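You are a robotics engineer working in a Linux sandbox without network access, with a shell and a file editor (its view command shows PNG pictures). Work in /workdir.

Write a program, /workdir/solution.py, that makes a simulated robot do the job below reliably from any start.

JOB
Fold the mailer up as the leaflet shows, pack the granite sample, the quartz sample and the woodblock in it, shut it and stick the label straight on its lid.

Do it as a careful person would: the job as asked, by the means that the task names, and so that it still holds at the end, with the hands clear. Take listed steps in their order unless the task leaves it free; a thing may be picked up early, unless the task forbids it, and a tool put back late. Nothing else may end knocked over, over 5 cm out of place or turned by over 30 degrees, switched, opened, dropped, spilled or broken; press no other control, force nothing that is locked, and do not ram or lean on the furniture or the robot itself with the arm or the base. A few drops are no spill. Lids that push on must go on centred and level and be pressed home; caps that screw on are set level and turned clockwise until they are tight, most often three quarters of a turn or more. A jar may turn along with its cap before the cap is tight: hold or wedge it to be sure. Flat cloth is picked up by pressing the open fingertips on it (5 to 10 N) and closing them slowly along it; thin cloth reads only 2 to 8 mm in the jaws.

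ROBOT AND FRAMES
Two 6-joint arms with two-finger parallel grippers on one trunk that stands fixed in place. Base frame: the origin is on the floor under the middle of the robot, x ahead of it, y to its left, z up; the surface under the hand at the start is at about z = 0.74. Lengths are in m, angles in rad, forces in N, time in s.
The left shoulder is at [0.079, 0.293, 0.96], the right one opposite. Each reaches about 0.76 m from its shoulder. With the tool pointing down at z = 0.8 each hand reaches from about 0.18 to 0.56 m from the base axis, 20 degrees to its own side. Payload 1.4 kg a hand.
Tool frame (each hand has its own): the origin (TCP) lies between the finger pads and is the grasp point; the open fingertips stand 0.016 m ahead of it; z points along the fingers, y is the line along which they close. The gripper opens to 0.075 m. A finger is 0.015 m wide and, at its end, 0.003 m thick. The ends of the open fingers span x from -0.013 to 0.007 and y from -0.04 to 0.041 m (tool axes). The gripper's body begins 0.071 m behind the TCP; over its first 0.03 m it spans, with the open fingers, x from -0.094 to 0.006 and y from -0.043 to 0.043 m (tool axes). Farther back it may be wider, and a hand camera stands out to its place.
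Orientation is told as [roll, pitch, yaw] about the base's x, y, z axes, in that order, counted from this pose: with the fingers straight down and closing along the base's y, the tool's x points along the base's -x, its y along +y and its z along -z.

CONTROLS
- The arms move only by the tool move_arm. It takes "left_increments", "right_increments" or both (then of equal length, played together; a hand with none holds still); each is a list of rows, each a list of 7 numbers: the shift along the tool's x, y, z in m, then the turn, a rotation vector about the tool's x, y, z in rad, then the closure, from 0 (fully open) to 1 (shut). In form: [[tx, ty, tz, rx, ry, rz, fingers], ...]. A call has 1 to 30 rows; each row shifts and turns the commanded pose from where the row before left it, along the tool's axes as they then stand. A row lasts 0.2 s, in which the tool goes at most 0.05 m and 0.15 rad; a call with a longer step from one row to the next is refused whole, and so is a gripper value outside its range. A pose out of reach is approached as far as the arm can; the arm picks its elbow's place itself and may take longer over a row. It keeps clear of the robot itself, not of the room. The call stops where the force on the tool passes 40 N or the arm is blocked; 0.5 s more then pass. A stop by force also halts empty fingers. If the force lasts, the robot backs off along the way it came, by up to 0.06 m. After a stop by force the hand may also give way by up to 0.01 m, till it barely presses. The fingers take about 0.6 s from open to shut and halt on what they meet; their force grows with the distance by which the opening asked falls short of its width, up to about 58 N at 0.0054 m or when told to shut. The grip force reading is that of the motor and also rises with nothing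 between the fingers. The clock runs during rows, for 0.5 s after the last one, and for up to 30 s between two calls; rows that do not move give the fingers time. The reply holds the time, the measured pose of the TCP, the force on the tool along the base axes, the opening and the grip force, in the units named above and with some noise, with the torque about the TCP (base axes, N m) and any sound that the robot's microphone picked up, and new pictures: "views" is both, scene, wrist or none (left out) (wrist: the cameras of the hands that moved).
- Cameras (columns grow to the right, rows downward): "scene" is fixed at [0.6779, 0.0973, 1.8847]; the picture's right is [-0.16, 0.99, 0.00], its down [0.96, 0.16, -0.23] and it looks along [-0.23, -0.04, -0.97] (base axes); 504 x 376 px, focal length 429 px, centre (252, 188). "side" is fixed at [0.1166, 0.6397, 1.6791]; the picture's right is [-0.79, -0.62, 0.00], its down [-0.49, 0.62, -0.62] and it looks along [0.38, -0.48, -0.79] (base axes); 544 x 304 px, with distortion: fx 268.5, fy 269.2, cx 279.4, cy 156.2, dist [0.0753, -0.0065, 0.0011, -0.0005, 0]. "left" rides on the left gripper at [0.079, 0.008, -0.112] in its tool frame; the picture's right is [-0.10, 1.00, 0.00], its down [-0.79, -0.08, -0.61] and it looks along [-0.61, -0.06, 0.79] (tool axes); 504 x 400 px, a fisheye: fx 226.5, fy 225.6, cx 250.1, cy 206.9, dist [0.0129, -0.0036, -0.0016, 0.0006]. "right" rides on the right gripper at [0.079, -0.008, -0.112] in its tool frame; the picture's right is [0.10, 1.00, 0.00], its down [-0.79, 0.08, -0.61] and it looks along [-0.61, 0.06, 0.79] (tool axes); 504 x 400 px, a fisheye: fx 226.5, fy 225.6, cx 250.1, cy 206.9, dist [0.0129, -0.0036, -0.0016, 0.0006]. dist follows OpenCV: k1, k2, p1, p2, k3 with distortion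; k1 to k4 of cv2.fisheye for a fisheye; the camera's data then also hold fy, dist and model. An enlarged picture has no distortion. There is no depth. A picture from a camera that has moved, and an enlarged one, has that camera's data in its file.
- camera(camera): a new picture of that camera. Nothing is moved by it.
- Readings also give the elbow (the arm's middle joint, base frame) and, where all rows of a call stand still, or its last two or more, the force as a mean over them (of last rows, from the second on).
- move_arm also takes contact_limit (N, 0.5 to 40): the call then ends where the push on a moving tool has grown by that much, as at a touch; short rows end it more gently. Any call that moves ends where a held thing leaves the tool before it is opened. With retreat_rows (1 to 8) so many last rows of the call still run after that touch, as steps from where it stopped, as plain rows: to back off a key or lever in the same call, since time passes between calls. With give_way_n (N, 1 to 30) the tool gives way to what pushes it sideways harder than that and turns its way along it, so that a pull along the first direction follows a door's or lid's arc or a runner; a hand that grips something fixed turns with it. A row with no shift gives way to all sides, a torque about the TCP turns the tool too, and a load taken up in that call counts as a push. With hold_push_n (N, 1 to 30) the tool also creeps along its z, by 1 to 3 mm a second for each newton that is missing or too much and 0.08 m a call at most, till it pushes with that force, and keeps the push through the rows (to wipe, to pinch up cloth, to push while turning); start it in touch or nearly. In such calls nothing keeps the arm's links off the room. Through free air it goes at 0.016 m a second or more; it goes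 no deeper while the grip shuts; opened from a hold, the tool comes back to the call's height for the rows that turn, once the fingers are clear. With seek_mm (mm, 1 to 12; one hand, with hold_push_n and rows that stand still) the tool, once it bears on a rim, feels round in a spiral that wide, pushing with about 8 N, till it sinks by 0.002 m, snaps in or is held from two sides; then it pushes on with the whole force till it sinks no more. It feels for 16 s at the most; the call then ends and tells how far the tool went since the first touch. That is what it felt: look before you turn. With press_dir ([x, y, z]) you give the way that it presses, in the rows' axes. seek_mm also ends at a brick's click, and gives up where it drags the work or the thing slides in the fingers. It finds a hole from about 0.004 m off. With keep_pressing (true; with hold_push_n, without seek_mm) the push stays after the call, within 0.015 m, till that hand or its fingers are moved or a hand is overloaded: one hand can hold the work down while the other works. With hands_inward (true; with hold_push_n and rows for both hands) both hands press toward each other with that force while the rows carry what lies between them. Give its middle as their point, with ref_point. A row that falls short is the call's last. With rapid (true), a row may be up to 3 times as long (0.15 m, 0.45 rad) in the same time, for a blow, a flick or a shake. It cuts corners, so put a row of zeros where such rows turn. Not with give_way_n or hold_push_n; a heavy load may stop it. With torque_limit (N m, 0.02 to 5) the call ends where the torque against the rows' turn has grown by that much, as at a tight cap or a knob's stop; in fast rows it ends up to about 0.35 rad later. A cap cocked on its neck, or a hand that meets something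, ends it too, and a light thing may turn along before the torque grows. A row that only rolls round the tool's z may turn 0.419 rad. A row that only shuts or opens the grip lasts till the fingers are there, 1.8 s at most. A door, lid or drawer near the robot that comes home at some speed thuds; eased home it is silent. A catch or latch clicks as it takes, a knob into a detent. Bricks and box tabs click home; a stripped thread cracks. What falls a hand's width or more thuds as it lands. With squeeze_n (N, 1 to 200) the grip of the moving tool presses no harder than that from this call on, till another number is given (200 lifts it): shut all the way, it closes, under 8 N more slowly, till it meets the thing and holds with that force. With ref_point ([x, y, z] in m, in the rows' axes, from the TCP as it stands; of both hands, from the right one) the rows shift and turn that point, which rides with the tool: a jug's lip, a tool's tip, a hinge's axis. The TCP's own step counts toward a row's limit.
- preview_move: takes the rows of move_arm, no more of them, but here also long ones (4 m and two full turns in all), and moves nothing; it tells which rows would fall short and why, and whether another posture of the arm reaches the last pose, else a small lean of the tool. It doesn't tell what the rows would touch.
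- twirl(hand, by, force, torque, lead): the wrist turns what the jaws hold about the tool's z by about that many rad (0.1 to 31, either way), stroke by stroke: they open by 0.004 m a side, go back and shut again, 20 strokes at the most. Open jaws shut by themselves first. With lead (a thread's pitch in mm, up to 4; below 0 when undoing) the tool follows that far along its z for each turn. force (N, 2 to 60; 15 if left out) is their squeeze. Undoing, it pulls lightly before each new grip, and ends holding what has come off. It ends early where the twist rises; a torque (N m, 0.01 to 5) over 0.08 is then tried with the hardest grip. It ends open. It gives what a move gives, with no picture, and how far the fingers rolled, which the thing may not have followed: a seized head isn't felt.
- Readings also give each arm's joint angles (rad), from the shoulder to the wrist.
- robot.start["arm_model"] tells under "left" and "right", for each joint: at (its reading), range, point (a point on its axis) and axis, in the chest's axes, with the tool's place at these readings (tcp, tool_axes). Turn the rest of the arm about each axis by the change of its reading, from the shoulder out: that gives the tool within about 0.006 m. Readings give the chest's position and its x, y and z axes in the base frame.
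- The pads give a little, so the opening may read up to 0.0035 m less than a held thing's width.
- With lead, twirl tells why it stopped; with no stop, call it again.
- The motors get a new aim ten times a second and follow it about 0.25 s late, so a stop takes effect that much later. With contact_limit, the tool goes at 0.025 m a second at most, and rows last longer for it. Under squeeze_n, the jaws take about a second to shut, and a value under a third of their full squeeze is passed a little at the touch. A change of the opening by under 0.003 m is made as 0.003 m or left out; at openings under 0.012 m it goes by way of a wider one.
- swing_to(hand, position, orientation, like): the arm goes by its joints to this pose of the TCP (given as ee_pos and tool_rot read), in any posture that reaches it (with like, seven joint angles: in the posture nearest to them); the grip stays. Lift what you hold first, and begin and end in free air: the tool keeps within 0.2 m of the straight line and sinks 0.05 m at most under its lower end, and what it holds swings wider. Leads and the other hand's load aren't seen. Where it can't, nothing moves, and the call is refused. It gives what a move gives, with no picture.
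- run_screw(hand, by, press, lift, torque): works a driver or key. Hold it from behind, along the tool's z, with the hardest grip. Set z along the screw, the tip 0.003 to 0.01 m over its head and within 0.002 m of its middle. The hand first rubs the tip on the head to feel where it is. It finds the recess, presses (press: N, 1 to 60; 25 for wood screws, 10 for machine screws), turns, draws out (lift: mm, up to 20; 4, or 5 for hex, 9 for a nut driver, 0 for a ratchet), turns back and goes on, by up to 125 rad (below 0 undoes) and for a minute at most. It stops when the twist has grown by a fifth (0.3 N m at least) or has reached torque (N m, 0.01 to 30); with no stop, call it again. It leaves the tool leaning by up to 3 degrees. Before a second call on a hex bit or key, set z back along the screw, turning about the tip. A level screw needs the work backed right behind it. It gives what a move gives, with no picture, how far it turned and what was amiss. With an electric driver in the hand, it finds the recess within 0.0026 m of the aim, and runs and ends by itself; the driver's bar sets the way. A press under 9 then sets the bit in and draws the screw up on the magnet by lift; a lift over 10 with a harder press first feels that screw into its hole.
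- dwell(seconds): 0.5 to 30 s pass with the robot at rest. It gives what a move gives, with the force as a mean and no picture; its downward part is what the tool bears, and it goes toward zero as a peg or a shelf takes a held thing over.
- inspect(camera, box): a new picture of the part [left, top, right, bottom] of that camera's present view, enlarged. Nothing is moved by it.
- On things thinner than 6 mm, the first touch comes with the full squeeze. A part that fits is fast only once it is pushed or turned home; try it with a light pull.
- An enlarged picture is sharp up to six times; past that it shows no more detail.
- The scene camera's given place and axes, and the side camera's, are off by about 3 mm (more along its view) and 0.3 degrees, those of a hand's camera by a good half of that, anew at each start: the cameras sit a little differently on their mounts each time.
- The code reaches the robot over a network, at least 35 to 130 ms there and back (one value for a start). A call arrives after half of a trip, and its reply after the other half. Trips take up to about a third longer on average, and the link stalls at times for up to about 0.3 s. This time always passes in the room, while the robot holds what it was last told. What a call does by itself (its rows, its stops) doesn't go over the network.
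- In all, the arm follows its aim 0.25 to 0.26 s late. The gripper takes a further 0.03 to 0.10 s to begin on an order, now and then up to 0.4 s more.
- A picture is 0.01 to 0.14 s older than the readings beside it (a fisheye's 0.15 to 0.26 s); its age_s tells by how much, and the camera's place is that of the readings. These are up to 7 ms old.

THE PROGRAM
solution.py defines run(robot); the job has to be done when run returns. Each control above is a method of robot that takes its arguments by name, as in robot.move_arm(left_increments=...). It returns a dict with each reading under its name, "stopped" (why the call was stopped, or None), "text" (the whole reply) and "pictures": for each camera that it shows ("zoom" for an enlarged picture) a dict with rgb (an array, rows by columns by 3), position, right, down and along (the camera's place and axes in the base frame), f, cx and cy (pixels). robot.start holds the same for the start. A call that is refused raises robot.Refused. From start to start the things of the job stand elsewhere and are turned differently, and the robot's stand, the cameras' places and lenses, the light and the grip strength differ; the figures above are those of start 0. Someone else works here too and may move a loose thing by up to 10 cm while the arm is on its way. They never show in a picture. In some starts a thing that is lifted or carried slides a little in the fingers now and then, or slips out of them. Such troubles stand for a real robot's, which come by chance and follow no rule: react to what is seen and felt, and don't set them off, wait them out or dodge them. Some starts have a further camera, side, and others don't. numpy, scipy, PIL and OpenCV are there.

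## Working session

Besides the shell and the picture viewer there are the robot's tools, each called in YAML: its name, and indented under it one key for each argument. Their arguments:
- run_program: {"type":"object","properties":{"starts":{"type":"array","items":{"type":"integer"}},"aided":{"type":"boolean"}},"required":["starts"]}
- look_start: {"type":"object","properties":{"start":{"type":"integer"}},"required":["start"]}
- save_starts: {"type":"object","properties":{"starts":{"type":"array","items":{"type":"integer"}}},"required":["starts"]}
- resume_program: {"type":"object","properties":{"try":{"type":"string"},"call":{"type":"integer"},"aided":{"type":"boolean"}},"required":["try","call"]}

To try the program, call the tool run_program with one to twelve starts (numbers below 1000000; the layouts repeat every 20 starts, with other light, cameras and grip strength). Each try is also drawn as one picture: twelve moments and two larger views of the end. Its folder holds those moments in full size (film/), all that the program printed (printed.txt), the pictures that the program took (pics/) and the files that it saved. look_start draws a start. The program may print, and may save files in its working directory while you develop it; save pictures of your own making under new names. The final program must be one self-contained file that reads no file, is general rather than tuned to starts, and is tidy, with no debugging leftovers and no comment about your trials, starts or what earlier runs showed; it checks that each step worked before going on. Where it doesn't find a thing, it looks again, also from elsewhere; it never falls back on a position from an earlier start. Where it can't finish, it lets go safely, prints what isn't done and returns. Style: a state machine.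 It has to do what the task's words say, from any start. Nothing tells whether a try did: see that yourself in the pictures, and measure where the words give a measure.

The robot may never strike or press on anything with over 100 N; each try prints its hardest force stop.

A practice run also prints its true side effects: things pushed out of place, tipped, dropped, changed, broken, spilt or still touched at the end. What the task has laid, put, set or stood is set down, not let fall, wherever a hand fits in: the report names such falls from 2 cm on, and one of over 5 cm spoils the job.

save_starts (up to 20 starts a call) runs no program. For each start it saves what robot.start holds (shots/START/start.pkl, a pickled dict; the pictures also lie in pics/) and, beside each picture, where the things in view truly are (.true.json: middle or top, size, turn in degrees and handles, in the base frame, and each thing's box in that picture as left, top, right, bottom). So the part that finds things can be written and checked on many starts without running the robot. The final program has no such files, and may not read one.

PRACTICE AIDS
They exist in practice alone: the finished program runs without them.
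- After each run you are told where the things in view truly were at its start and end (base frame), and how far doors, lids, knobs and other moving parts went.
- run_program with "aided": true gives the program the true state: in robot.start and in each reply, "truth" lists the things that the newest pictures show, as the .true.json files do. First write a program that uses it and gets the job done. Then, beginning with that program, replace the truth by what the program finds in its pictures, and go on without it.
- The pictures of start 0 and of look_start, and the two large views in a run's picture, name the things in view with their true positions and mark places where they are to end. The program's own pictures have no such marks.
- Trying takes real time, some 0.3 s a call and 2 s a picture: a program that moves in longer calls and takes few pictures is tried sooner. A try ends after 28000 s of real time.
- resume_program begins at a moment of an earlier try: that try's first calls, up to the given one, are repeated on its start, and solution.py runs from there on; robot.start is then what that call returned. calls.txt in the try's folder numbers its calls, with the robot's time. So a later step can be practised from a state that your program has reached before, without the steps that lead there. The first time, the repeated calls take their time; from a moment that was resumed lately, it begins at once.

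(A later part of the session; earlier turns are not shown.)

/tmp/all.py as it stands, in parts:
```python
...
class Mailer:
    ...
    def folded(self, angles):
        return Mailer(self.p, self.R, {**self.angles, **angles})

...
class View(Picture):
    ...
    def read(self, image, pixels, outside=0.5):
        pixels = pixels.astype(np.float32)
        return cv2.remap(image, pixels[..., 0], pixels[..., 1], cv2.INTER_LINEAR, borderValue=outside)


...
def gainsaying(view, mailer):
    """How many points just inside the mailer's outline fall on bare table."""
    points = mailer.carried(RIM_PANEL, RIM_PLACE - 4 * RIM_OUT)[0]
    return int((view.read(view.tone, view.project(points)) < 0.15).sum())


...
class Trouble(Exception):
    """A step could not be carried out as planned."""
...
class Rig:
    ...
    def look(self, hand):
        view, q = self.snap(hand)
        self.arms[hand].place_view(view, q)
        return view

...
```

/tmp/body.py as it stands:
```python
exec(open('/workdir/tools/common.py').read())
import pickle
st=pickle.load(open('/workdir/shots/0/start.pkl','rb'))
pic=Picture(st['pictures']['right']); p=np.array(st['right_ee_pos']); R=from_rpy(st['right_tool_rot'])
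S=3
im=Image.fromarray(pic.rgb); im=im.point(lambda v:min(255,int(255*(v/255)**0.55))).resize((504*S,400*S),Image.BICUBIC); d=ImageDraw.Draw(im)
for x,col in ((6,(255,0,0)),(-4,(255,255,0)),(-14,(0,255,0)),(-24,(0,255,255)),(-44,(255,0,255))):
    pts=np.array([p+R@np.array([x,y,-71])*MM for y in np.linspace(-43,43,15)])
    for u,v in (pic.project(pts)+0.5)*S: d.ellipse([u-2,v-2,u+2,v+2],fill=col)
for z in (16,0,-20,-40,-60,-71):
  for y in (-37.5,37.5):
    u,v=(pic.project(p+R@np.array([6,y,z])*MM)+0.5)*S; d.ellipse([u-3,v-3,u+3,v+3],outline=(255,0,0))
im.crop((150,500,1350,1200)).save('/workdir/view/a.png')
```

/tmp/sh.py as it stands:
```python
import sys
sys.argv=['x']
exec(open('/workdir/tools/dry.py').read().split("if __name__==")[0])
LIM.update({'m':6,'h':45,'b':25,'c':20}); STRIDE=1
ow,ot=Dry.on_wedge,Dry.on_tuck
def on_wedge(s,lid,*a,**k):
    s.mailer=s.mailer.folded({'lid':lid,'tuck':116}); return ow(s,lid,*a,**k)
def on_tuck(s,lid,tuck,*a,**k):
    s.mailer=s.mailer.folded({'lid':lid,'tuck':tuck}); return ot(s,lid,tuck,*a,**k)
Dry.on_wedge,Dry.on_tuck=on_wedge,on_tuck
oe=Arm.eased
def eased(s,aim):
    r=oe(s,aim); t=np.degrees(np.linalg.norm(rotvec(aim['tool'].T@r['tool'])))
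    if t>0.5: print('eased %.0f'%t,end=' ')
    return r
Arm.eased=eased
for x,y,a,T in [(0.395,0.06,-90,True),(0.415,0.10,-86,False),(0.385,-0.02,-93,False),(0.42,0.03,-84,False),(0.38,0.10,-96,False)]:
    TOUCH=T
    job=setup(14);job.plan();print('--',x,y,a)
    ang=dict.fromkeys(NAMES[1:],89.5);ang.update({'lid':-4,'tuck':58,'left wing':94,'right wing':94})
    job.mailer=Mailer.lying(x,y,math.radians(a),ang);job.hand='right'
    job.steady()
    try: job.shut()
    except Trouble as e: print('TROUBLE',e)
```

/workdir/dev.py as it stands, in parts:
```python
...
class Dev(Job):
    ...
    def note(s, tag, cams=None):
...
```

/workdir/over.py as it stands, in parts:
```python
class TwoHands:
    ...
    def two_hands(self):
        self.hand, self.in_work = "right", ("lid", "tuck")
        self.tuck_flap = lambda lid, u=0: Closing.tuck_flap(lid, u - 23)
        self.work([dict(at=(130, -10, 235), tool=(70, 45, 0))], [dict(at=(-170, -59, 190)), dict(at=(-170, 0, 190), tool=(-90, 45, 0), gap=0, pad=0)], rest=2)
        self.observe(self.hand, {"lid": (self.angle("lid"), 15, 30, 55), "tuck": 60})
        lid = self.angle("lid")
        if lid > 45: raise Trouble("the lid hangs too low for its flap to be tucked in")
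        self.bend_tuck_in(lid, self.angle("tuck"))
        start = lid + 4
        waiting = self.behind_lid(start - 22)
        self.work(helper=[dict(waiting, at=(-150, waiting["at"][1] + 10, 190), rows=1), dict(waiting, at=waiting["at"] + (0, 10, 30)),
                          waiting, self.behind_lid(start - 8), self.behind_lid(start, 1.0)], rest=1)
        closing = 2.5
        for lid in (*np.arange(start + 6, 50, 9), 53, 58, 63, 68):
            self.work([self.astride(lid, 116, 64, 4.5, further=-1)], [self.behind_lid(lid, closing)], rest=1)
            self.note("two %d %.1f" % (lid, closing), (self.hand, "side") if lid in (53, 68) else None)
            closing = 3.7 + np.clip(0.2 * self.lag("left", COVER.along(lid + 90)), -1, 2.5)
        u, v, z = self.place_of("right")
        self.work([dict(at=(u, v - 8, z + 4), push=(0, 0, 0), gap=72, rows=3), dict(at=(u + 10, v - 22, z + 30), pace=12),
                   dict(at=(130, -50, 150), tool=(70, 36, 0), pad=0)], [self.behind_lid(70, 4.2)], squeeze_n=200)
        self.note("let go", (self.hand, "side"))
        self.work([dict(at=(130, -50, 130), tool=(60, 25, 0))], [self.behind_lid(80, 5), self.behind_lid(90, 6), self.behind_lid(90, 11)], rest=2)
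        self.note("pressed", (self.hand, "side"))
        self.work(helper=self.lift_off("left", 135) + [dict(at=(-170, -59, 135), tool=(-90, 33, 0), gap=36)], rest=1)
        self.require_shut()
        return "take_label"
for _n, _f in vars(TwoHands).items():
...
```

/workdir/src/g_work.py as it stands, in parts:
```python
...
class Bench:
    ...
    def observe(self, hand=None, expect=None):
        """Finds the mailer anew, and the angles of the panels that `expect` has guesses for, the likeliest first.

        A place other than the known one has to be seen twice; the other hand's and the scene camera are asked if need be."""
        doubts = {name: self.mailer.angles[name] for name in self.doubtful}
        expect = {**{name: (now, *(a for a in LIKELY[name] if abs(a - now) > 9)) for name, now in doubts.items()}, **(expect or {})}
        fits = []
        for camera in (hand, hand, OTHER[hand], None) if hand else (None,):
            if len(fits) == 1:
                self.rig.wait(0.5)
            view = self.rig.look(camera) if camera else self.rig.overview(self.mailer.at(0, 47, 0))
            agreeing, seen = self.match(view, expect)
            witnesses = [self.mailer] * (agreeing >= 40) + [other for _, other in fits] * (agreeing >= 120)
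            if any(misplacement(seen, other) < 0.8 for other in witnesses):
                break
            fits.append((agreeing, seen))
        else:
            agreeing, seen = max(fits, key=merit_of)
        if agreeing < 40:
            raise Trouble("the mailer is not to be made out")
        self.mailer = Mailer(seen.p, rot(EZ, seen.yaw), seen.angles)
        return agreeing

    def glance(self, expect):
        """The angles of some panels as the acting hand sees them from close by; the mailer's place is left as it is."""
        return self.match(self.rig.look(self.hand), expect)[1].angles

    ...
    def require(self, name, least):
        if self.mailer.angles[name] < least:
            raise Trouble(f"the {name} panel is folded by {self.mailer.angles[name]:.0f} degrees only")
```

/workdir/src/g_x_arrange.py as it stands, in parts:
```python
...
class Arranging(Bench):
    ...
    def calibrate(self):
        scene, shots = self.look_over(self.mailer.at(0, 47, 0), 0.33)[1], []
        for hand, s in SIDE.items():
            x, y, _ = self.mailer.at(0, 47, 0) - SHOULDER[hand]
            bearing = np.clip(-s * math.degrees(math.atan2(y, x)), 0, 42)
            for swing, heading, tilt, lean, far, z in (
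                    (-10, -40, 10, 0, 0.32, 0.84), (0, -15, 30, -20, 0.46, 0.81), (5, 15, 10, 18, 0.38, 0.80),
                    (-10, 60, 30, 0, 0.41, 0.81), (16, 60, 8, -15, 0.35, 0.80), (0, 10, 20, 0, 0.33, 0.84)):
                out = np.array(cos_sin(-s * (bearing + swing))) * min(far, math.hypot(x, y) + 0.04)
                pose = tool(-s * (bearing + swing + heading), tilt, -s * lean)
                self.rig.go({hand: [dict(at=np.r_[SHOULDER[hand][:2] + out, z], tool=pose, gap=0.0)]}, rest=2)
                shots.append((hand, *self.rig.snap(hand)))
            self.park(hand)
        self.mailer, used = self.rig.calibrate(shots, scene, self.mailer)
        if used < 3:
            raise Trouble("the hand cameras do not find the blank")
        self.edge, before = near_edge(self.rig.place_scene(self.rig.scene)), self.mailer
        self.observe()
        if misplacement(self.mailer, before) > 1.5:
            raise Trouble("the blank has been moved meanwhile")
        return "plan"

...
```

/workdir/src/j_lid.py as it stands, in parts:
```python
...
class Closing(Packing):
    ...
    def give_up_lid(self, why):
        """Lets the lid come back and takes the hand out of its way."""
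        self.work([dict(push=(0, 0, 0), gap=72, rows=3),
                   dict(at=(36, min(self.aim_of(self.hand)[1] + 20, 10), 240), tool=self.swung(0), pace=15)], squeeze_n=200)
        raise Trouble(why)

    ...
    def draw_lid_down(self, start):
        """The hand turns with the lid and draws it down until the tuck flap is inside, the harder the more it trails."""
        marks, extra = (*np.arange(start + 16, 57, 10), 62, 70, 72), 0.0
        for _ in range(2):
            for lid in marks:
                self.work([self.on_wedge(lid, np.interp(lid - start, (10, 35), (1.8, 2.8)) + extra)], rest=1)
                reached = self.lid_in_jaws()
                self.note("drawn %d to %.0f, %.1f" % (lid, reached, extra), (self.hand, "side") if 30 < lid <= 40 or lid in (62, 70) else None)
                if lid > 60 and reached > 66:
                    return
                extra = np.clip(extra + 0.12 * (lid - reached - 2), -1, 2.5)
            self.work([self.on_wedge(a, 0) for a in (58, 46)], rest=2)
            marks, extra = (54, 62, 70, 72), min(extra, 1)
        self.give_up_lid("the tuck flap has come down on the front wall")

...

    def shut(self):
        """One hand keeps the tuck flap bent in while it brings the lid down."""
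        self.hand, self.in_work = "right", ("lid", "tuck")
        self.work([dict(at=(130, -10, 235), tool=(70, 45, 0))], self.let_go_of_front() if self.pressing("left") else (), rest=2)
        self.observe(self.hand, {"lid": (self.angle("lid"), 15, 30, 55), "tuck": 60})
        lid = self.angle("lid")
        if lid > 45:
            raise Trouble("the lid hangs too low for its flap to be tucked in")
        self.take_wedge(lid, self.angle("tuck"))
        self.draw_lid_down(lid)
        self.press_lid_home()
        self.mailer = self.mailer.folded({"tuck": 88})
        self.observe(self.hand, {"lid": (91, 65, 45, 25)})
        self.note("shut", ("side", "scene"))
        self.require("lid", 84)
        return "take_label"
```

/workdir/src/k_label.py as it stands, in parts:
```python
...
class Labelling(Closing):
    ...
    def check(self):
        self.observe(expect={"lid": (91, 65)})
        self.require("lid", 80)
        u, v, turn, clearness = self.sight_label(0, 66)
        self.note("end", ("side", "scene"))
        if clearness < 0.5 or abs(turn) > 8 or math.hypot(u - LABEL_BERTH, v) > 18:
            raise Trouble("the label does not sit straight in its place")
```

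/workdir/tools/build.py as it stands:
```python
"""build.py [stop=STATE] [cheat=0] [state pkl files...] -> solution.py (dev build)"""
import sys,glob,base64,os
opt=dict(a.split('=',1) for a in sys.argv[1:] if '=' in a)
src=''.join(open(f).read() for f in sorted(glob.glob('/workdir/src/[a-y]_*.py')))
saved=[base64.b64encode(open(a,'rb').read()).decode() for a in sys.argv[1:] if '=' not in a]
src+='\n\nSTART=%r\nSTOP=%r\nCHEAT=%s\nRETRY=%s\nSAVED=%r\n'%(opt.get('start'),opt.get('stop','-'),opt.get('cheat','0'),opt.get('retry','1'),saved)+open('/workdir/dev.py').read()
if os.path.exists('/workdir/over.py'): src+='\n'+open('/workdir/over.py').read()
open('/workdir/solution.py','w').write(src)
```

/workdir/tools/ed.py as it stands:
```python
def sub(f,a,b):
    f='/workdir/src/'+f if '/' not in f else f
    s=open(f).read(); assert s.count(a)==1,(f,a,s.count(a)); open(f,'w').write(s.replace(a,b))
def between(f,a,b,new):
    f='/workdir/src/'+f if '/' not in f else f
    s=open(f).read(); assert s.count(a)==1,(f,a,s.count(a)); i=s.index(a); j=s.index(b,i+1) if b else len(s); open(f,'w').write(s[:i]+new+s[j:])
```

```bash
cd /workdir; python3 - <<'E'
exec(open('tools/ed.py').read())
f='j_lid.py'
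sub(f,'''        self.mailer = self.mailer.folded({"tuck": 88})
        self.observe(self.hand, {"lid": (91, 65, 45, 25)})
        self.note("shut", ("side", "scene"))
        self.require("lid", 84)
''','''        self.require_shut()
''')
sub(f,'''    def shut(self):''','''    def require_shut(self):
        """Wherever a lid that has sprung open might stand, the hand's camera has to see some of the table through it."""
        self.mailer = self.mailer.folded({"lid": 91, "tuck": 88})
        self.observe(self.hand)
        view = self.rig.look(self.hand)
        table, lid = min((gainsaying(view, self.mailer.folded({"lid": lid, "tuck": 56})), lid) for lid in range(20, 70, 5))
        self.note("shut %d %d" % (table, lid), ("side", "scene"))
        if table < gainsaying(view, self.mailer) + 35:
            self.mailer = self.mailer.folded({"lid": lid, "tuck": 56})
            raise Trouble("the lid has sprung open")

    def shut(self):''')
sub(f,'''                if lid > 60 and reached > 66:
                    return
''','''                if lid > 60 and reached > 66:
                    return
                if 35 < lid < 57 and self.arms[self.hand].width < 0.0395:
                    if self.glance({"lid": (reached, start + 5), "tuck": (125, 90, 55)})["tuck"] < 78:
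                        self.give_up_lid("the tuck flap has slipped out of the jaws")
''')
sub('k_label.py','''        self.observe(expect={"lid": (91, 65)})
        self.require("lid", 80)
''','''        self.observe()
''')
E
sed -i 's/        if len(fits) == 1:/&/' src/g_work.py; python3 tools/build.py; cat >> /tmp/sh.py <<'E'
E
sed -i 's/^Dry.on_wedge,Dry.on_tuck=on_wedge,on_tuck/&; Dry.require_shut=lambda s: None/' /tmp/sh.py; python3 /tmp/sh.py 2>&1 | grep -v "r:lid=-3"; sed 's/job.steady()/job.steady(); job.attempt=2; job.work(helper=job.let_go_of_front())/' /tmp/sh.py > /tmp/sh2.py; python3 /tmp/sh2.py | cut -c1-150 | head -40
```

```text
-- 0.395 0.06 -90
   steady:1901 r n=11 l:fron=-2@8
   steady:1903 r n=3 l:fron=-2@0
   shut:2196<_shut:2584 r n=19 l:fron=-2@0
   bend_tuck_in:2133<take_wedge:2145 r n=20 r:tuck=-0@17
   take_wedge:2145<shut:2201 r n=4 r:tuck=-0@1
   press_lid_home:2171<shut:2203 r n=13 r:lid=-4@11 r:tuck=-3@0 r:fron=3@1
   press_lid_home:2176<shut:2203 r n=8 r:lid=-7@3
   press_lid_home:2180<shut:2203 r n=14 r:lid=-7@0
-- 0.415 0.1 -86
eased 2 eased 5 eased 5 eased 5    bend_tuck_in:2127<take_wedge:2145 r n=14 mr=3@11 mr'=4@11
eased 1 eased 2 eased 3 eased 3 eased 3 eased 3 eased 1    bend_tuck_in:2133<take_wedge:2145 r n=21 mr=4@6 mr'=4@6
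eased 1 eased 3 eased 5 eased 7 eased 7    take_wedge:2145<shut:2201 r n=7 mr=4@4 mr'=4@4
eased 1 eased 1 eased 2 eased 2 eased 3 eased 4 eased 4 eased 4    take_wedge:2147<shut:2201 r n=8 mr=3@3 mr'=2@3
-- 0.385 -0.02 -93
-- 0.42 0.03 -84
eased 2 eased 2 eased 2    bend_tuck_in:2127<take_wedge:2145 r n=13 mr=3@10 mr'=3@10
   bend_tuck_in:2133<take_wedge:2145 r n=20 mr=5@0 mr'=5@0
eased 1 eased 2 eased 4 eased 4    take_wedge:2145<shut:2201 r n=7 mr=6@5 mr'=4@5
eased 1 eased 1 eased 1 eased 1 eased 2 eased 2 eased 2 eased 2    take_wedge:2147<shut:2201 r n=8 mr=2@5 mr'=3@5
   draw_lid_down:2155<shut:2202 r n=4 mr=5@0 mr'=5@0
-- 0.38 0.1 -96
-- 0.395 0.06 -90
   steady:1901 r n=11 l:fron=-2@8
   steady:1903 r n=3 l:fron=-2@0
    r n=11 l:fron=-2@0
   bend_tuck_in:2133<two_hands:2561 r n=20 r:tuck=-1@17
eased 1 eased 3 eased 5 eased 2    two_hands:2564<_shut:2584 r n=22 ml=2@4 hh=22@11 ml'=2@4 hh'=23@11 l:lid=-14@20 l:tuck=-13@20 l:lw=-4@14
   two_hands:2568<_shut:2584 r n=4 hh=29@2 hh'=29@2 r:tuck=-1@1 l:lid=-14@0 l:tuck=-14@0 l:lw=-4@2
   two_hands:2568<_shut:2584 r n=4 hh=30@0 hh'=27@2 r:tuck=-4@2 l:lid=-8@2 l:tuck=-14@2 l:lw=-5@2 r:lid=-4@2
   two_hands:2568<_shut:2584 r n=4 hh=33@0 hh'=24@2 r:lid=-7@0 r:tuck=-7@0 l:lid=-14@2 l:tuck=-14@0 l:lw=-8@2
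   two_hands:2568<_shut:2584 r n=4 hh=34@0 hh'=24@2 r:lid=3@0 r:tuck=-7@1 l:lid=-14@0 l:tuck=-14@0 l:lw=-10@2
   two_hands:2568<_shut:2584 r n=4 hh=35@0 hh'=23@2 r:tuck=-8@2 l:lid=-14@0 l:tuck=-14@0 l:lw=-13@2
   two_hands:2568<_shut:2584 r n=4 hh=36@0 hh'=23@0 r:tuck=-9@2 l:lid=-10@0 l:tuck=-14@2 l:lw=-14@1
   two_hands:2568<_shut:2584 r n=4 hh=37@0 hh'=23@2 r:tuck=-9@0 l:lid=1@0 l:tuck=-14@2 l:lw=-14@1
   two_hands:2568<_shut:2584 r n=4 hh=34@2 hh'=23@2 r:tuck=-6@0 l:tuck=-14@2 l:lw=-14@2
   two_hands:2568<_shut:2584 r n=4 hh=34@0 hh'=23@0 r:tuck=-4@0 l:tuck=-14@1 l:lw=-14@1
   two_hands:2572<_shut:2584 r n=12 hh=31@2 hh'=23@0 r:tuck=-4@0 l:tuck=-14@2 l:lw=-14@2
   two_hands:2575<_shut:2584 r n=11 l:tuck=-14@2 l:lw=-14@3
   two_hands:2577<_shut:2584 r n=14 l:tuck=-14@5 l:lw=-14@0
-- 0.415 0.1 -86
eased 4 eased 8 eased 8 eased 8    bend_tuck_in:2127<two_hands:2561 r n=14 mr=4@9 mr'=4@9
eased 2 eased 3 eased 5 eased 5 eased 5 eased 5 eased 3 eased 1    bend_tuck_in:2133<two_hands:2561 r n=20 mr=4@7 mr'=3@7
eased 1 eased 3 eased 5 eased 7 eased 4 eased 1    two_hands:2564<_shut:2584 r n=23 ml=2@4 hh=22@12 ml'=2@4 hh'=23@12
   two_hands:2568<_shut:2584 r n=4 hh=28@1 hh'=29@2
   two_hands:2568<_shut:2584 r n=4 hh=29@0 hh'=27@2
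   two_hands:2568<_shut:2584 r n=4 hh=32@0 hh'=24@2
   two_hands:2568<_shut:2584 r n=4 hh=34@0 hh'=24@2
   two_hands:2568<_shut:2584 r n=4 hh=35@0 hh'=23@2
   two_hands:2568<_shut:2584 r n=4 hh=36@0 hh'=23@0
   two_hands:2568<_shut:2584 r n=4 hh=38@0 hh'=23@2
   two_hands:2568<_shut:2584 r n=4 hh=36@2 hh'=23@2
   two_hands:2568<_shut:2584 r n=4 hh=35@0 hh'=23@0
   two_hands:2572<_shut:2584 r n=12 hh=30@2 hh'=23@0
-- 0.385 -0.02 -93
eased 1    two_hands:2564<_shut:2584 r n=22 ml=3@6 hh=22@11 ml'=3@6 hh'=23@11
   two_hands:2568<_shut:2584 r n=4 hh=29@2 hh'=29@2
   two_hands:2568<_shut:2584 r n=4 hh=30@0 hh'=27@2
   two_hands:2568<_shut:2584 r n=4 hh=34@0 hh'=24@2
   two_hands:2568<_shut:2584 r n=4 hh=35@0 hh'=24@2
   two_hands:2568<_shut:2584 r n=4 hh=37@0 hh'=23@2
   two_hands:2568<_shut:2584 r n=4 hh=38@0 hh'=23@0
```

```bash
cd /workdir; python3 tools/dry.py 3 stop=shut times=1 | cut -c1-400 | tail -12
```

```text
-- 3
plan 1, clear 15, clear 0, to_middle 14, start_front 0, front_wall 45, ears 46, ears 46, straighten 0, sides 32, sides 31, to_last_place 0, nudge_front 21, back_wall 29, first_side 65, second_side 86, pack 27, pack 26, pack 24, pack 0, wings 47, wings 41, tuck 24 622
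```

run_program:
  starts: [141,143,145,146,150,151,152,154,155,156,157,158]
  aided: true

```text
start 141: the program ran to its end; ended at 815 s after 403 calls; force stops 1, the hardest at 40 N; side effects: sample box right front ear is still touched; sample box right back ear is still touched; picture: runs/065_start141/film.png
truly, at the start (base frame, m): mailer middle [0.349, 0.118, 0.741], turned -74.0 degrees; granite sample middle [0.379, 0.472, 0.749], turned 8.0 degrees; mailer inside top [0.353, 0.119, 0.743], turned -74.0 degrees; quartz sample middle [0.514, 0.456, 0.749], turned 43.0 degrees; woodblock middle [0.255, -0.219, 0.749], turned 59.0 degrees; label middle [0.392, -0.309, 0.815], turned -99.0 degrees; mailer left outer wall middle [0.312, 0.248, 0.741], turned to -0.0 degrees (shut 90.0, open 0.0); mailer left back ear middle [0.4, 0.263, 0.741], turned to 0.0 degrees (shut 90.0, open 0.0); mailer left wall top middle [0.303, 0.281, 0.741], turned to 0.0 degrees (shut 90.0, open 0.0); mailer left inner wall middle [0.293, 0.314, 0.741], turned to 0.0 degrees (shut 90.0, open 0.0); mailer right front ear middle [0.298, -0.028, 0.741], turned to -0.0 degrees (shut 90.0, open 0.0); mailer left front ear middle [0.229, 0.215, 0.741], turned to -0.0 degrees (shut 90.0, open 0.0); mailer back wall middle [0.436, 0.142, 0.741], turned to -0.0 degrees (shut 90.0, open 0.0); mailer left lid wing middle [0.491, 0.278, 0.741], turned to 0.0 degrees (shut 90.0, open 0.0); mailer front wall middle [0.262, 0.093, 0.741], turned to 0.0 degrees (shut 90.0, open 0.0); mailer right outer wall middle [0.386, -0.012, 0.741], turned to -0.0 degrees (shut 90.0, open 0.0)
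truly, at the end (base frame, m): mailer middle [0.396, 0.049, 0.742], turned -87.0 degrees; granite sample middle [0.379, 0.472, 0.749], turned 8.0 degrees; mailer inside top [0.4, 0.049, 0.743], turned -87.0 degrees; quartz sample middle [0.514, 0.456, 0.749], turned 43.0 degrees; woodblock middle [0.255, -0.219, 0.749], turned 59.0 degrees; label middle [0.392, -0.309, 0.815], turned -99.0 degrees; mailer right back ear middle [0.435, -0.051, 0.773], turned to 86.0 degrees (shut 90.0, open 0.0); mailer right outer wall middle [0.403, -0.08, 0.761], turned to 37.1 degrees (shut 90.0, open 0.0); mailer right front ear middle [0.362, -0.058, 0.776], turned to 78.5 degrees (shut 90.0, open 0.0); mailer right wall top middle [0.404, -0.106, 0.783], turned to 27.3 degrees (shut 90.0, open 0.0); mailer right inner wall middle [0.405, -0.121, 0.814], turned to 0.8 degrees (shut 90.0, open 0.0); mailer right lid wing middle [0.467, -0.063, 0.862], turned to 0.1 degrees (shut 90.0, open 0.0); mailer back wall middle [0.456, 0.052, 0.773], turned to 87.1 degrees (shut 90.0, open 0.0); mailer front wall middle [0.331, 0.045, 0.772], turned to 79.5 degrees (shut 90.0, open 0.0); mailer left inner wall middle [0.39, 0.167, 0.808], turned to 64.4 degrees (shut 90.0, open 0.0); mailer left front ear middle [0.351, 0.151, 0.776], turned to 80.2 degrees (shut 90.0, open 0.0)
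truly, parts that move: mailer left outer wall turns from 90 (shut) to 0 (open) degrees: -0 at the start, -0 to 90.2 on the way, 46.5 at the end; mailer left back ear turns from 90 (shut) to 0 (open) degrees: 0 at the start, 0 to 161 on the way, 83 at the end; mailer left wall top turns from 90 (shut) to 0 (open) degrees: 0 at the start, 0 to 83.4 on the way, 42.8 at the end; mailer left inner wall turns from 90 (shut) to 0 (open) degrees: 0 at the start, 0 to 114.8 on the way, 64.4 at the end; mailer right front ear turns from 90 (shut) to 0 (open) degrees: -0 at the start, -25.7 to 150.6 on the way, 78.5 at the end; mailer left front ear turns from 90 (shut) to 0 (open) degrees: -0 at the start, -25.6 to 154.3 on the way, 80.2 at the end; mailer back wall turns from 90 (shut) to 0 (open) degrees: -0 at the start, -0 to 92.2 on the way, 87.1 at the end; mailer left lid wing turns from 90 (shut) to 0 (open) degrees: 0 at the start, -3.7 to 0.9 on the way, -0.2 at the end
first_side: a move was stopped on its way
letting go: the mailer is not to be made out

start 143: the program ran to its end; ended at 927 s after 477 calls; force stops 0; side effects: none; picture: runs/065_start143/film.png
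truly, at the start (base frame, m): mailer middle [0.454, -0.037, 0.741], turned -106.0 degrees; granite sample middle [0.538, 0.384, 0.749], turned -96.0 degrees; mailer inside top [0.458, -0.038, 0.743], turned -106.0 degrees; quartz sample middle [0.627, 0.218, 0.749], turned 64.0 degrees; woodblock middle [0.433, -0.449, 0.749], turned -84.0 degrees; label middle [0.567, -0.387, 0.815], turned -88.0 degrees; mailer right wall top middle [0.407, -0.2, 0.741], turned to 0.0 degrees (shut 90.0, open 0.0); mailer right front ear middle [0.334, -0.133, 0.741], turned to -0.0 degrees (shut 90.0, open 0.0); mailer right inner wall middle [0.398, -0.233, 0.741], turned to 0.0 degrees (shut 90.0, open 0.0); mailer right outer wall middle [0.417, -0.167, 0.741], turned to -0.0 degrees (shut 90.0, open 0.0); mailer right back ear middle [0.505, -0.183, 0.741], turned to 0.0 degrees (shut 90.0, open 0.0); mailer front wall middle [0.368, -0.012, 0.741], turned to 0.0 degrees (shut 90.0, open 0.0); mailer back wall middle [0.541, -0.062, 0.741], turned to -0.0 degrees (shut 90.0, open 0.0); mailer right lid wing middle [0.595, -0.198, 0.741], turned to 0.0 degrees (shut 90.0, open 0.0); mailer lid middle [0.627, -0.087, 0.741], turned to -0.0 degrees (shut 90.0, open 0.0); label feeder middle [0.61, -0.385, 0.777], turned -88.0 degrees
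truly, at the end (base frame, m): mailer middle [0.411, 0.057, 0.741], turned -88.0 degrees; granite sample middle [0.414, 0.057, 0.752], turned -88.0 degrees; mailer inside top [0.415, 0.057, 0.743], turned -88.0 degrees; quartz sample middle [0.411, 0.109, 0.752], turned 95.0 degrees; woodblock middle [0.412, 0.003, 0.752], turned -93.0 degrees; label middle [0.416, 0.031, 0.804], turned -89.0 degrees; mailer left front ear middle [0.375, 0.156, 0.772], turned to 89.5 degrees (shut 90.0, open 0.0); mailer left wall top middle [0.408, 0.157, 0.805], turned to 80.6 degrees (shut 90.0, open 0.0); mailer left outer wall middle [0.408, 0.161, 0.773], turned to 89.6 degrees (shut 90.0, open 0.0); mailer left inner wall middle [0.408, 0.154, 0.775], turned to 98.7 degrees (shut 90.0, open 0.0); mailer left lid wing middle [0.409, 0.148, 0.779], turned to 93.9 degrees (shut 90.0, open 0.0); mailer left back ear middle [0.44, 0.158, 0.771], turned to 89.5 degrees (shut 90.0, open 0.0); label feeder middle [0.61, -0.385, 0.777], turned -88.0 degrees
truly, parts that move: mailer right wall top turns from 90 (shut) to 0 (open) degrees: 0 at the start, 0 to 95.5 on the way, 80.9 at the end; mailer right front ear turns from 90 (shut) to 0 (open) degrees: -0 at the start, -21.6 to 153.1 on the way, 89.5 at the end; mailer right inner wall turns from 90 (shut) to 0 (open) degrees: 0 at the start, -0.5 to 111 on the way, 98.4 at the end; mailer right outer wall turns from 90 (shut) to 0 (open) degrees: -0 at the start, -0 to 90 on the way, 89.6 at the end; mailer right back ear turns from 90 (shut) to 0 (open) degrees: 0 at the start, 0 to 163.8 on the way, 89.5 at the end; mailer front wall turns from 90 (shut) to 0 (open) degrees: 0 at the start, 0 to 144.1 on the way, 89.2 at the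 end; mailer back wall turns from 90 (shut) to 0 (open) degrees: -0 at the start, -0 to 91.3 on the way, 91.2 at the end; mailer right lid wing turns from 90 (shut) to 0 (open) degrees: 0 at the start, 0 to 164.4 on the way, 97.7 at the end

start 145: the program ran to its end; ended at 1083 s after 533 calls; force stops 1, the hardest at 40 N; side effects: none; picture: runs/065_start145/film.png
truly, at the start (base frame, m): mailer middle [0.36, 0.131, 0.741], turned -118.0 degrees; granite sample middle [0.37, 0.403, 0.749], turned 160.0 degrees; mailer inside top [0.364, 0.129, 0.743], turned -118.0 degrees; quartz sample middle [0.504, 0.367, 0.749], turned -61.0 degrees; woodblock middle [0.355, -0.211, 0.749], turned 49.0 degrees; label middle [0.621, -0.227, 0.815], turned -105.0 degrees; mailer right wall top middle [0.281, -0.019, 0.741], turned to 0.0 degrees (shut 90.0, open 0.0); mailer right inner wall middle [0.265, -0.05, 0.741], turned to 0.0 degrees (shut 90.0, open 0.0); mailer left front ear middle [0.34, 0.284, 0.741], turned to -0.0 degrees (shut 90.0, open 0.0); mailer right outer wall middle [0.297, 0.012, 0.741], turned to 0.0 degrees (shut 90.0, open 0.0); mailer left outer wall middle [0.423, 0.251, 0.741], turned to 0.0 degrees (shut 90.0, open 0.0); mailer right front ear middle [0.223, 0.061, 0.741], turned to -0.0 degrees (shut 90.0, open 0.0); mailer left wall top middle [0.439, 0.282, 0.741], turned to 0.0 degrees (shut 90.0, open 0.0); mailer right back ear middle [0.381, -0.022, 0.741], turned to 0.0 degrees (shut 90.0, open 0.0); mailer left inner wall middle [0.455, 0.312, 0.741], turned to 0.0 degrees (shut 90.0, open 0.0); mailer front wall middle [0.28, 0.173, 0.741], turned to -0.0 degrees (shut 90.0, open 0.0)
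truly, at the end (base frame, m): mailer middle [0.409, 0.027, 0.741], turned -88.0 degrees; granite sample middle [0.41, 0.079, 0.752], turned 96.0 degrees; mailer inside top [0.413, 0.027, 0.743], turned -88.0 degrees; quartz sample middle [0.414, 0.028, 0.752], turned -88.0 degrees; woodblock middle [0.417, -0.024, 0.752], turned 89.0 degrees; label middle [0.414, 0.004, 0.804], turned -87.0 degrees; mailer left front ear middle [0.371, 0.126, 0.772], turned to 89.5 degrees (shut 90.0, open 0.0); mailer left wall top middle [0.405, 0.127, 0.805], turned to 85.2 degrees (shut 90.0, open 0.0); mailer left outer wall middle [0.404, 0.13, 0.773], turned to 89.6 degrees (shut 90.0, open 0.0); mailer left inner wall middle [0.405, 0.123, 0.774], turned to 94.1 degrees (shut 90.0, open 0.0); mailer left lid wing middle [0.406, 0.117, 0.779], turned to 95.4 degrees (shut 90.0, open 0.0); mailer left back ear middle [0.437, 0.128, 0.771], turned to 89.5 degrees (shut 90.0, open 0.0)
truly, parts that move: mailer right wall top turns from 90 (shut) to 0 (open) degrees: 0 at the start, 0 to 95.4 on the way, 80.5 at the end; mailer right inner wall turns from 90 (shut) to 0 (open) degrees: 0 at the start, -0.3 to 110 on the way, 98.8 at the end; mailer left front ear turns from 90 (shut) to 0 (open) degrees: -0 at the start, -23.1 to 152.5 on the way, 89.5 at the end; mailer right outer wall turns from 90 (shut) to 0 (open) degrees: 0 at the start, -2.6 to 90 on the way, 89.6 at the end; mailer left outer wall turns from 90 (shut) to 0 (open) degrees: 0 at the start, 0 to 90.4 on the way, 89.6 at the end; mailer right front ear turns from 90 (shut) to 0 (open) degrees: -0 at the start, -23.3 to 154.6 on the way, 89.5 at the end; mailer left wall top turns from 90 (shut) to 0 (open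) degrees: 0 at the start, 0 to 100.1 on the way, 85.2 at the end; mailer right back ear turns from 90 (shut) to 0 (open) degrees: 0 at the start, 0 to 163.6 on the way, 89.5 at the end
first_side: a move was stopped on its way

start 146: the program ran to its end; ended at 1014 s after 512 calls; force stops 0; side effects: none; picture: runs/065_start146/film.png
truly, at the start (base frame, m): mailer middle [0.49, -0.028, 0.741], turned 14.0 degrees; granite sample middle [0.292, 0.241, 0.749], turned 67.0 degrees; mailer inside top [0.489, -0.024, 0.743], turned 14.0 degrees; quartz sample middle [0.397, 0.41, 0.749], turned 116.0 degrees; woodblock middle [0.268, -0.184, 0.749], turned 28.0 degrees; label middle [0.44, -0.254, 0.815], turned -98.0 degrees; mailer left inner wall middle [0.292, -0.078, 0.741], turned to 0.0 degrees (shut 90.0, open 0.0); mailer left wall top middle [0.325, -0.07, 0.741], turned to 0.0 degrees (shut 90.0, open 0.0); mailer left outer wall middle [0.359, -0.061, 0.741], turned to -0.0 degrees (shut 90.0, open 0.0); mailer left front ear middle [0.389, -0.146, 0.741], turned to -0.0 degrees (shut 90.0, open 0.0); mailer left lid wing middle [0.334, 0.118, 0.741], turned to 0.0 degrees (shut 90.0, open 0.0); mailer left back ear middle [0.346, 0.027, 0.741], turned to 0.0 degrees (shut 90.0, open 0.0); mailer tuck flap middle [0.425, 0.228, 0.741], turned to -0.0 degrees (shut 90.0, open 0.0); mailer lid middle [0.446, 0.146, 0.741], turned to -0.0 degrees (shut 90.0, open 0.0); label feeder middle [0.483, -0.26, 0.777], turned -98.0 degrees; mailer front wall middle [0.512, -0.116, 0.741], turned to 0.0 degrees (shut 90.0, open 0.0)
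truly, at the end (base frame, m): mailer middle [0.426, 0.063, 0.741], turned -85.0 degrees; granite sample middle [0.424, 0.064, 0.752], turned 96.0 degrees; mailer inside top [0.43, 0.063, 0.743], turned -85.0 degrees; quartz sample middle [0.423, 0.113, 0.752], turned 97.0 degrees; woodblock middle [0.435, 0.013, 0.752], turned -88.0 degrees; label middle [0.44, -0.254, 0.815], turned -98.0 degrees; label feeder middle [0.483, -0.26, 0.777], turned -98.0 degrees; mailer left front ear middle [0.385, 0.16, 0.772], turned to 89.5 degrees (shut 90.0, open 0.0); mailer left wall top middle [0.417, 0.163, 0.805], turned to 81.2 degrees (shut 90.0, open 0.0); mailer left lid wing middle [0.418, 0.153, 0.828], turned to 94.3 degrees (shut 90.0, open 0.0); mailer left outer wall middle [0.417, 0.166, 0.773], turned to 89.6 degrees (shut 90.0, open 0.0); mailer left inner wall middle [0.418, 0.159, 0.775], turned to 98.1 degrees (shut 90.0, open 0.0); mailer left back ear middle [0.449, 0.165, 0.771], turned to 89.5 degrees (shut 90.0, open 0.0); mailer tuck flap middle [0.376, 0.058, 0.873], turned to 67.9 degrees (shut 90.0, open 0.0)
truly, parts that move: mailer left inner wall turns from 90 (shut) to 0 (open) degrees: 0 at the start, -0.8 to 104.3 on the way, 98.1 at the end; mailer left wall top turns from 90 (shut) to 0 (open) degrees: 0 at the start, 0 to 98.3 on the way, 81.2 at the end; mailer left outer wall turns from 90 (shut) to 0 (open) degrees: -0 at the start, -0 to 90.4 on the way, 89.6 at the end; mailer left front ear turns from 90 (shut) to 0 (open) degrees: -0 at the start, -18.8 to 157.6 on the way, 89.5 at the end; mailer left lid wing turns from 90 (shut) to 0 (open) degrees: 0 at the start, 0 to 158.9 on the way, 94.3 at the end; mailer left back ear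 turns from 90 (shut) to 0 (open) degrees: 0 at the start, 0 to 164 on the way, 89.5 at the end; mailer tuck flap turns from 90 (shut) to 0 (open) degrees: -0 at the start, -1.2 to 115.7 on the way, 67.9 at the end; mailer lid turns from 90 (shut) to 0 (open) degrees: -0 at the start, -13 to 76.3 on the way, 44.6 at the end
to_middle: a move was stopped on its way
shut: the tuck flap has slipped out of the jaws
shut: the lid hangs too low for its flap to be tucked in
shut: the lid hangs too low for its flap to be tucked in
shut: the lid hangs too low for its flap to be tucked in
Not done: the job stops at the step shut.

start 150: the program ran to its end; ended at 1061 s after 549 calls; force stops 0; side effects: none; picture: runs/065_start150/film.png
truly, at the start (base frame, m): mailer middle [0.453, 0.157, 0.741], turned 49.0 degrees; granite sample middle [0.602, 0.427, 0.749], turned -116.0 degrees; mailer inside top [0.45, 0.16, 0.743], turned 49.0 degrees; quartz sample middle [0.326, 0.418, 0.749], turned -109.0 degrees; woodblock middle [0.386, -0.279, 0.749], turned 125.0 degrees; label middle [0.546, -0.13, 0.815], turned -98.0 degrees; mailer back wall middle [0.384, 0.217, 0.741], turned to -0.0 degrees (shut 90.0, open 0.0); mailer lid middle [0.318, 0.275, 0.741], turned to -0.0 degrees (shut 90.0, open 0.0); mailer right back ear middle [0.469, 0.311, 0.741], turned to 0.0 degrees (shut 90.0, open 0.0); mailer right lid wing middle [0.393, 0.363, 0.741], turned to 0.0 degrees (shut 90.0, open 0.0); mailer left lid wing middle [0.241, 0.189, 0.741], turned to 0.0 degrees (shut 90.0, open 0.0); mailer left back ear middle [0.302, 0.121, 0.741], turned to 0.0 degrees (shut 90.0, open 0.0); mailer tuck flap middle [0.253, 0.331, 0.741], turned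 to -0.0 degrees (shut 90.0, open 0.0); mailer right outer wall middle [0.542, 0.259, 0.741], turned to -0.0 degrees (shut 90.0, open 0.0); mailer left outer wall middle [0.364, 0.056, 0.741], turned to -0.0 degrees (shut 90.0, open 0.0); mailer right wall top middle [0.564, 0.285, 0.741], turned to 0.0 degrees (shut 90.0, open 0.0)
truly, at the end (base frame, m): mailer middle [0.398, 0.092, 0.741], turned -92.0 degrees; granite sample middle [0.4, 0.091, 0.752], turned -93.0 degrees; mailer inside top [0.402, 0.092, 0.743], turned -92.0 degrees; quartz sample middle [0.404, 0.143, 0.752], turned -88.0 degrees; woodblock middle [0.403, 0.038, 0.752], turned 85.0 degrees; label middle [0.4, 0.068, 0.804], turned -92.0 degrees; mailer left front ear middle [0.368, 0.193, 0.772], turned to 89.5 degrees (shut 90.0, open 0.0); mailer left wall top middle [0.401, 0.192, 0.805], turned to 82.3 degrees (shut 90.0, open 0.0); mailer left outer wall middle [0.401, 0.195, 0.773], turned to 89.6 degrees (shut 90.0, open 0.0); mailer left inner wall middle [0.401, 0.188, 0.774], turned to 97.0 degrees (shut 90.0, open 0.0); mailer left lid wing middle [0.402, 0.182, 0.779], turned to 93.6 degrees (shut 90.0, open 0.0); mailer left back ear middle [0.433, 0.191, 0.771], turned to 89.5 degrees (shut 90.0, open 0.0); mailer front wall middle [0.339, 0.094, 0.773], turned to 89.5 degrees (shut 90.0, open 0.0); mailer tuck flap middle [0.342, 0.094, 0.773], turned to 88.6 degrees (shut 90.0, open 0.0); mailer lid middle [0.398, 0.092, 0.803], turned to 91.0 degrees (shut 90.0, open 0.0)
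truly, parts that move: mailer back wall turns from 90 (shut) to 0 (open) degrees: -0 at the start, -0.1 to 91.2 on the way, 91 at the end; mailer lid turns from 90 (shut) to 0 (open) degrees: -0 at the start, -13 to 91.5 on the way, 91 at the end; mailer right back ear turns from 90 (shut) to 0 (open) degrees: 0 at the start, 0 to 160.2 on the way, 89.5 at the end; mailer right lid wing turns from 90 (shut) to 0 (open) degrees: 0 at the start, -0.8 to 160.7 on the way, 95.5 at the end; mailer left lid wing turns from 90 (shut) to 0 (open) degrees: 0 at the start, 0 to 157.8 on the way, 93.6 at the end; mailer left back ear turns from 90 (shut) to 0 (open) degrees: 0 at the start, 0 to 161.6 on the way, 89.5 at the end; mailer tuck flap turns from 90 (shut) to 0 (open) degrees: -0 at the start, -1 to 135.2 on the way, 88.6 at the end; mailer right outer wall turns from 90 (shut) to 0 (open) degrees: -0 at the start, -6.8 to 90 on the way, 89.6 at the end
ears: the right front ear panel is folded by 30 degrees only

start 151: the program ran to its end; ended at 696 s after 352 calls; force stops 1, the hardest at 40 N; side effects: none; picture: runs/065_start151/film.png
truly, at the start (base frame, m): mailer middle [0.448, 0.02, 0.741], turned -151.0 degrees; granite sample middle [0.585, 0.385, 0.749], turned 67.0 degrees; mailer inside top [0.45, 0.016, 0.743], turned -151.0 degrees; quartz sample middle [0.431, 0.405, 0.749], turned -141.0 degrees; woodblock middle [0.37, -0.315, 0.749], turned 72.0 degrees; label middle [0.478, -0.414, 0.815], turned -81.0 degrees; mailer right front ear middle [0.294, 0.037, 0.741], turned to -0.0 degrees (shut 90.0, open 0.0); mailer front wall middle [0.405, 0.099, 0.741], turned to 0.0 degrees (shut 90.0, open 0.0); mailer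 right inner wall middle [0.269, -0.079, 0.741], turned to 0.0 degrees (shut 90.0, open 0.0); mailer right back ear middle [0.38, -0.119, 0.741], turned to 0.0 degrees (shut 90.0, open 0.0); mailer right wall top middle [0.299, -0.062, 0.741], turned to -0.0 degrees (shut 90.0, open 0.0); mailer right outer wall middle [0.33, -0.045, 0.741], turned to -0.0 degrees (shut 90.0, open 0.0); mailer right lid wing middle [0.434, -0.194, 0.741], turned to 0.0 degrees (shut 90.0, open 0.0); mailer left front ear middle [0.516, 0.159, 0.741], turned to -0.0 degrees (shut 90.0, open 0.0); mailer back wall middle [0.492, -0.06, 0.741], turned to -0.0 degrees (shut 90.0, open 0.0); mailer lid middle [0.535, -0.137, 0.741], turned to -0.0 degrees (shut 90.0, open 0.0)
truly, at the end (base frame, m): mailer middle [0.414, -0.034, 0.741], turned -72.0 degrees; granite sample middle [0.585, 0.385, 0.749], turned 67.0 degrees; mailer inside top [0.418, -0.033, 0.743], turned -72.0 degrees; quartz sample middle [0.431, 0.405, 0.749], turned -141.0 degrees; woodblock middle [0.37, -0.315, 0.749], turned 72.0 degrees; label middle [0.478, -0.414, 0.815], turned -81.0 degrees; label feeder middle [0.52, -0.407, 0.777], turned -81.0 degrees; mailer right inner wall middle [0.467, -0.194, 0.815], turned to 1.0 degrees (shut 90.0, open 0.0); mailer left inner wall middle [0.365, 0.116, 0.824], turned to 1.9 degrees (shut 90.0, open 0.0); mailer right wall top middle [0.463, -0.181, 0.783], turned to 29.7 degrees (shut 90.0, open 0.0); mailer right front ear middle [0.412, -0.144, 0.774], turned to 81.1 degrees (shut 90.0, open 0.0); mailer left wall top middle [0.369, 0.105, 0.792], turned to 19.0 degrees (shut 90.0, open 0.0); mailer right outer wall middle [0.454, -0.156, 0.761], turned to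 37.3 degrees (shut 90.0, open 0.0)
truly, parts that move: mailer right front ear turns from 90 (shut) to 0 (open) degrees: -0 at the start, -20.4 to 154.8 on the way, 81.1 at the end; mailer front wall turns from 90 (shut) to 0 (open) degrees: 0 at the start, 0 to 143.7 on the way, 84 at the end; mailer right inner wall turns from 90 (shut) to 0 (open) degrees: 0 at the start, -0.3 to 13.7 on the way, 1 at the end; mailer right back ear turns from 90 (shut) to 0 (open) degrees: 0 at the start, 0 to 161.4 on the way, 84.4 at the end; mailer right wall top turns from 90 (shut) to 0 (open) degrees: -0 at the start, -0 to 63.8 on the way, 29.7 at the end; mailer right outer wall turns from 90 (shut) to 0 (open) degrees: -0 at the start, -3.3 to 85.9 on the way, 37.3 at the end; mailer right lid wing turns from 90 (shut) to 0 (open) degrees: 0 at the start, 0 to 0.2 on the way, 0.1 at the end; mailer left front ear turns from 90 (shut) to 0 (open) degrees: -0 at the start, -20.3 to 159.4 on the way, 83.6 at the end
first_side: the left side's tabs do not click home
back_wall: a move was stopped on its way
back_wall: a move was stopped on its way
back_wall: a move was stopped on its way
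back_wall: a move was stopped on its way
Not done: the job stops at the step back_wall.

start 152: the program ran to its end; ended at 975 s after 512 calls; force stops 1, the hardest at 40 N; side effects: none; picture: runs/065_start152/film.png
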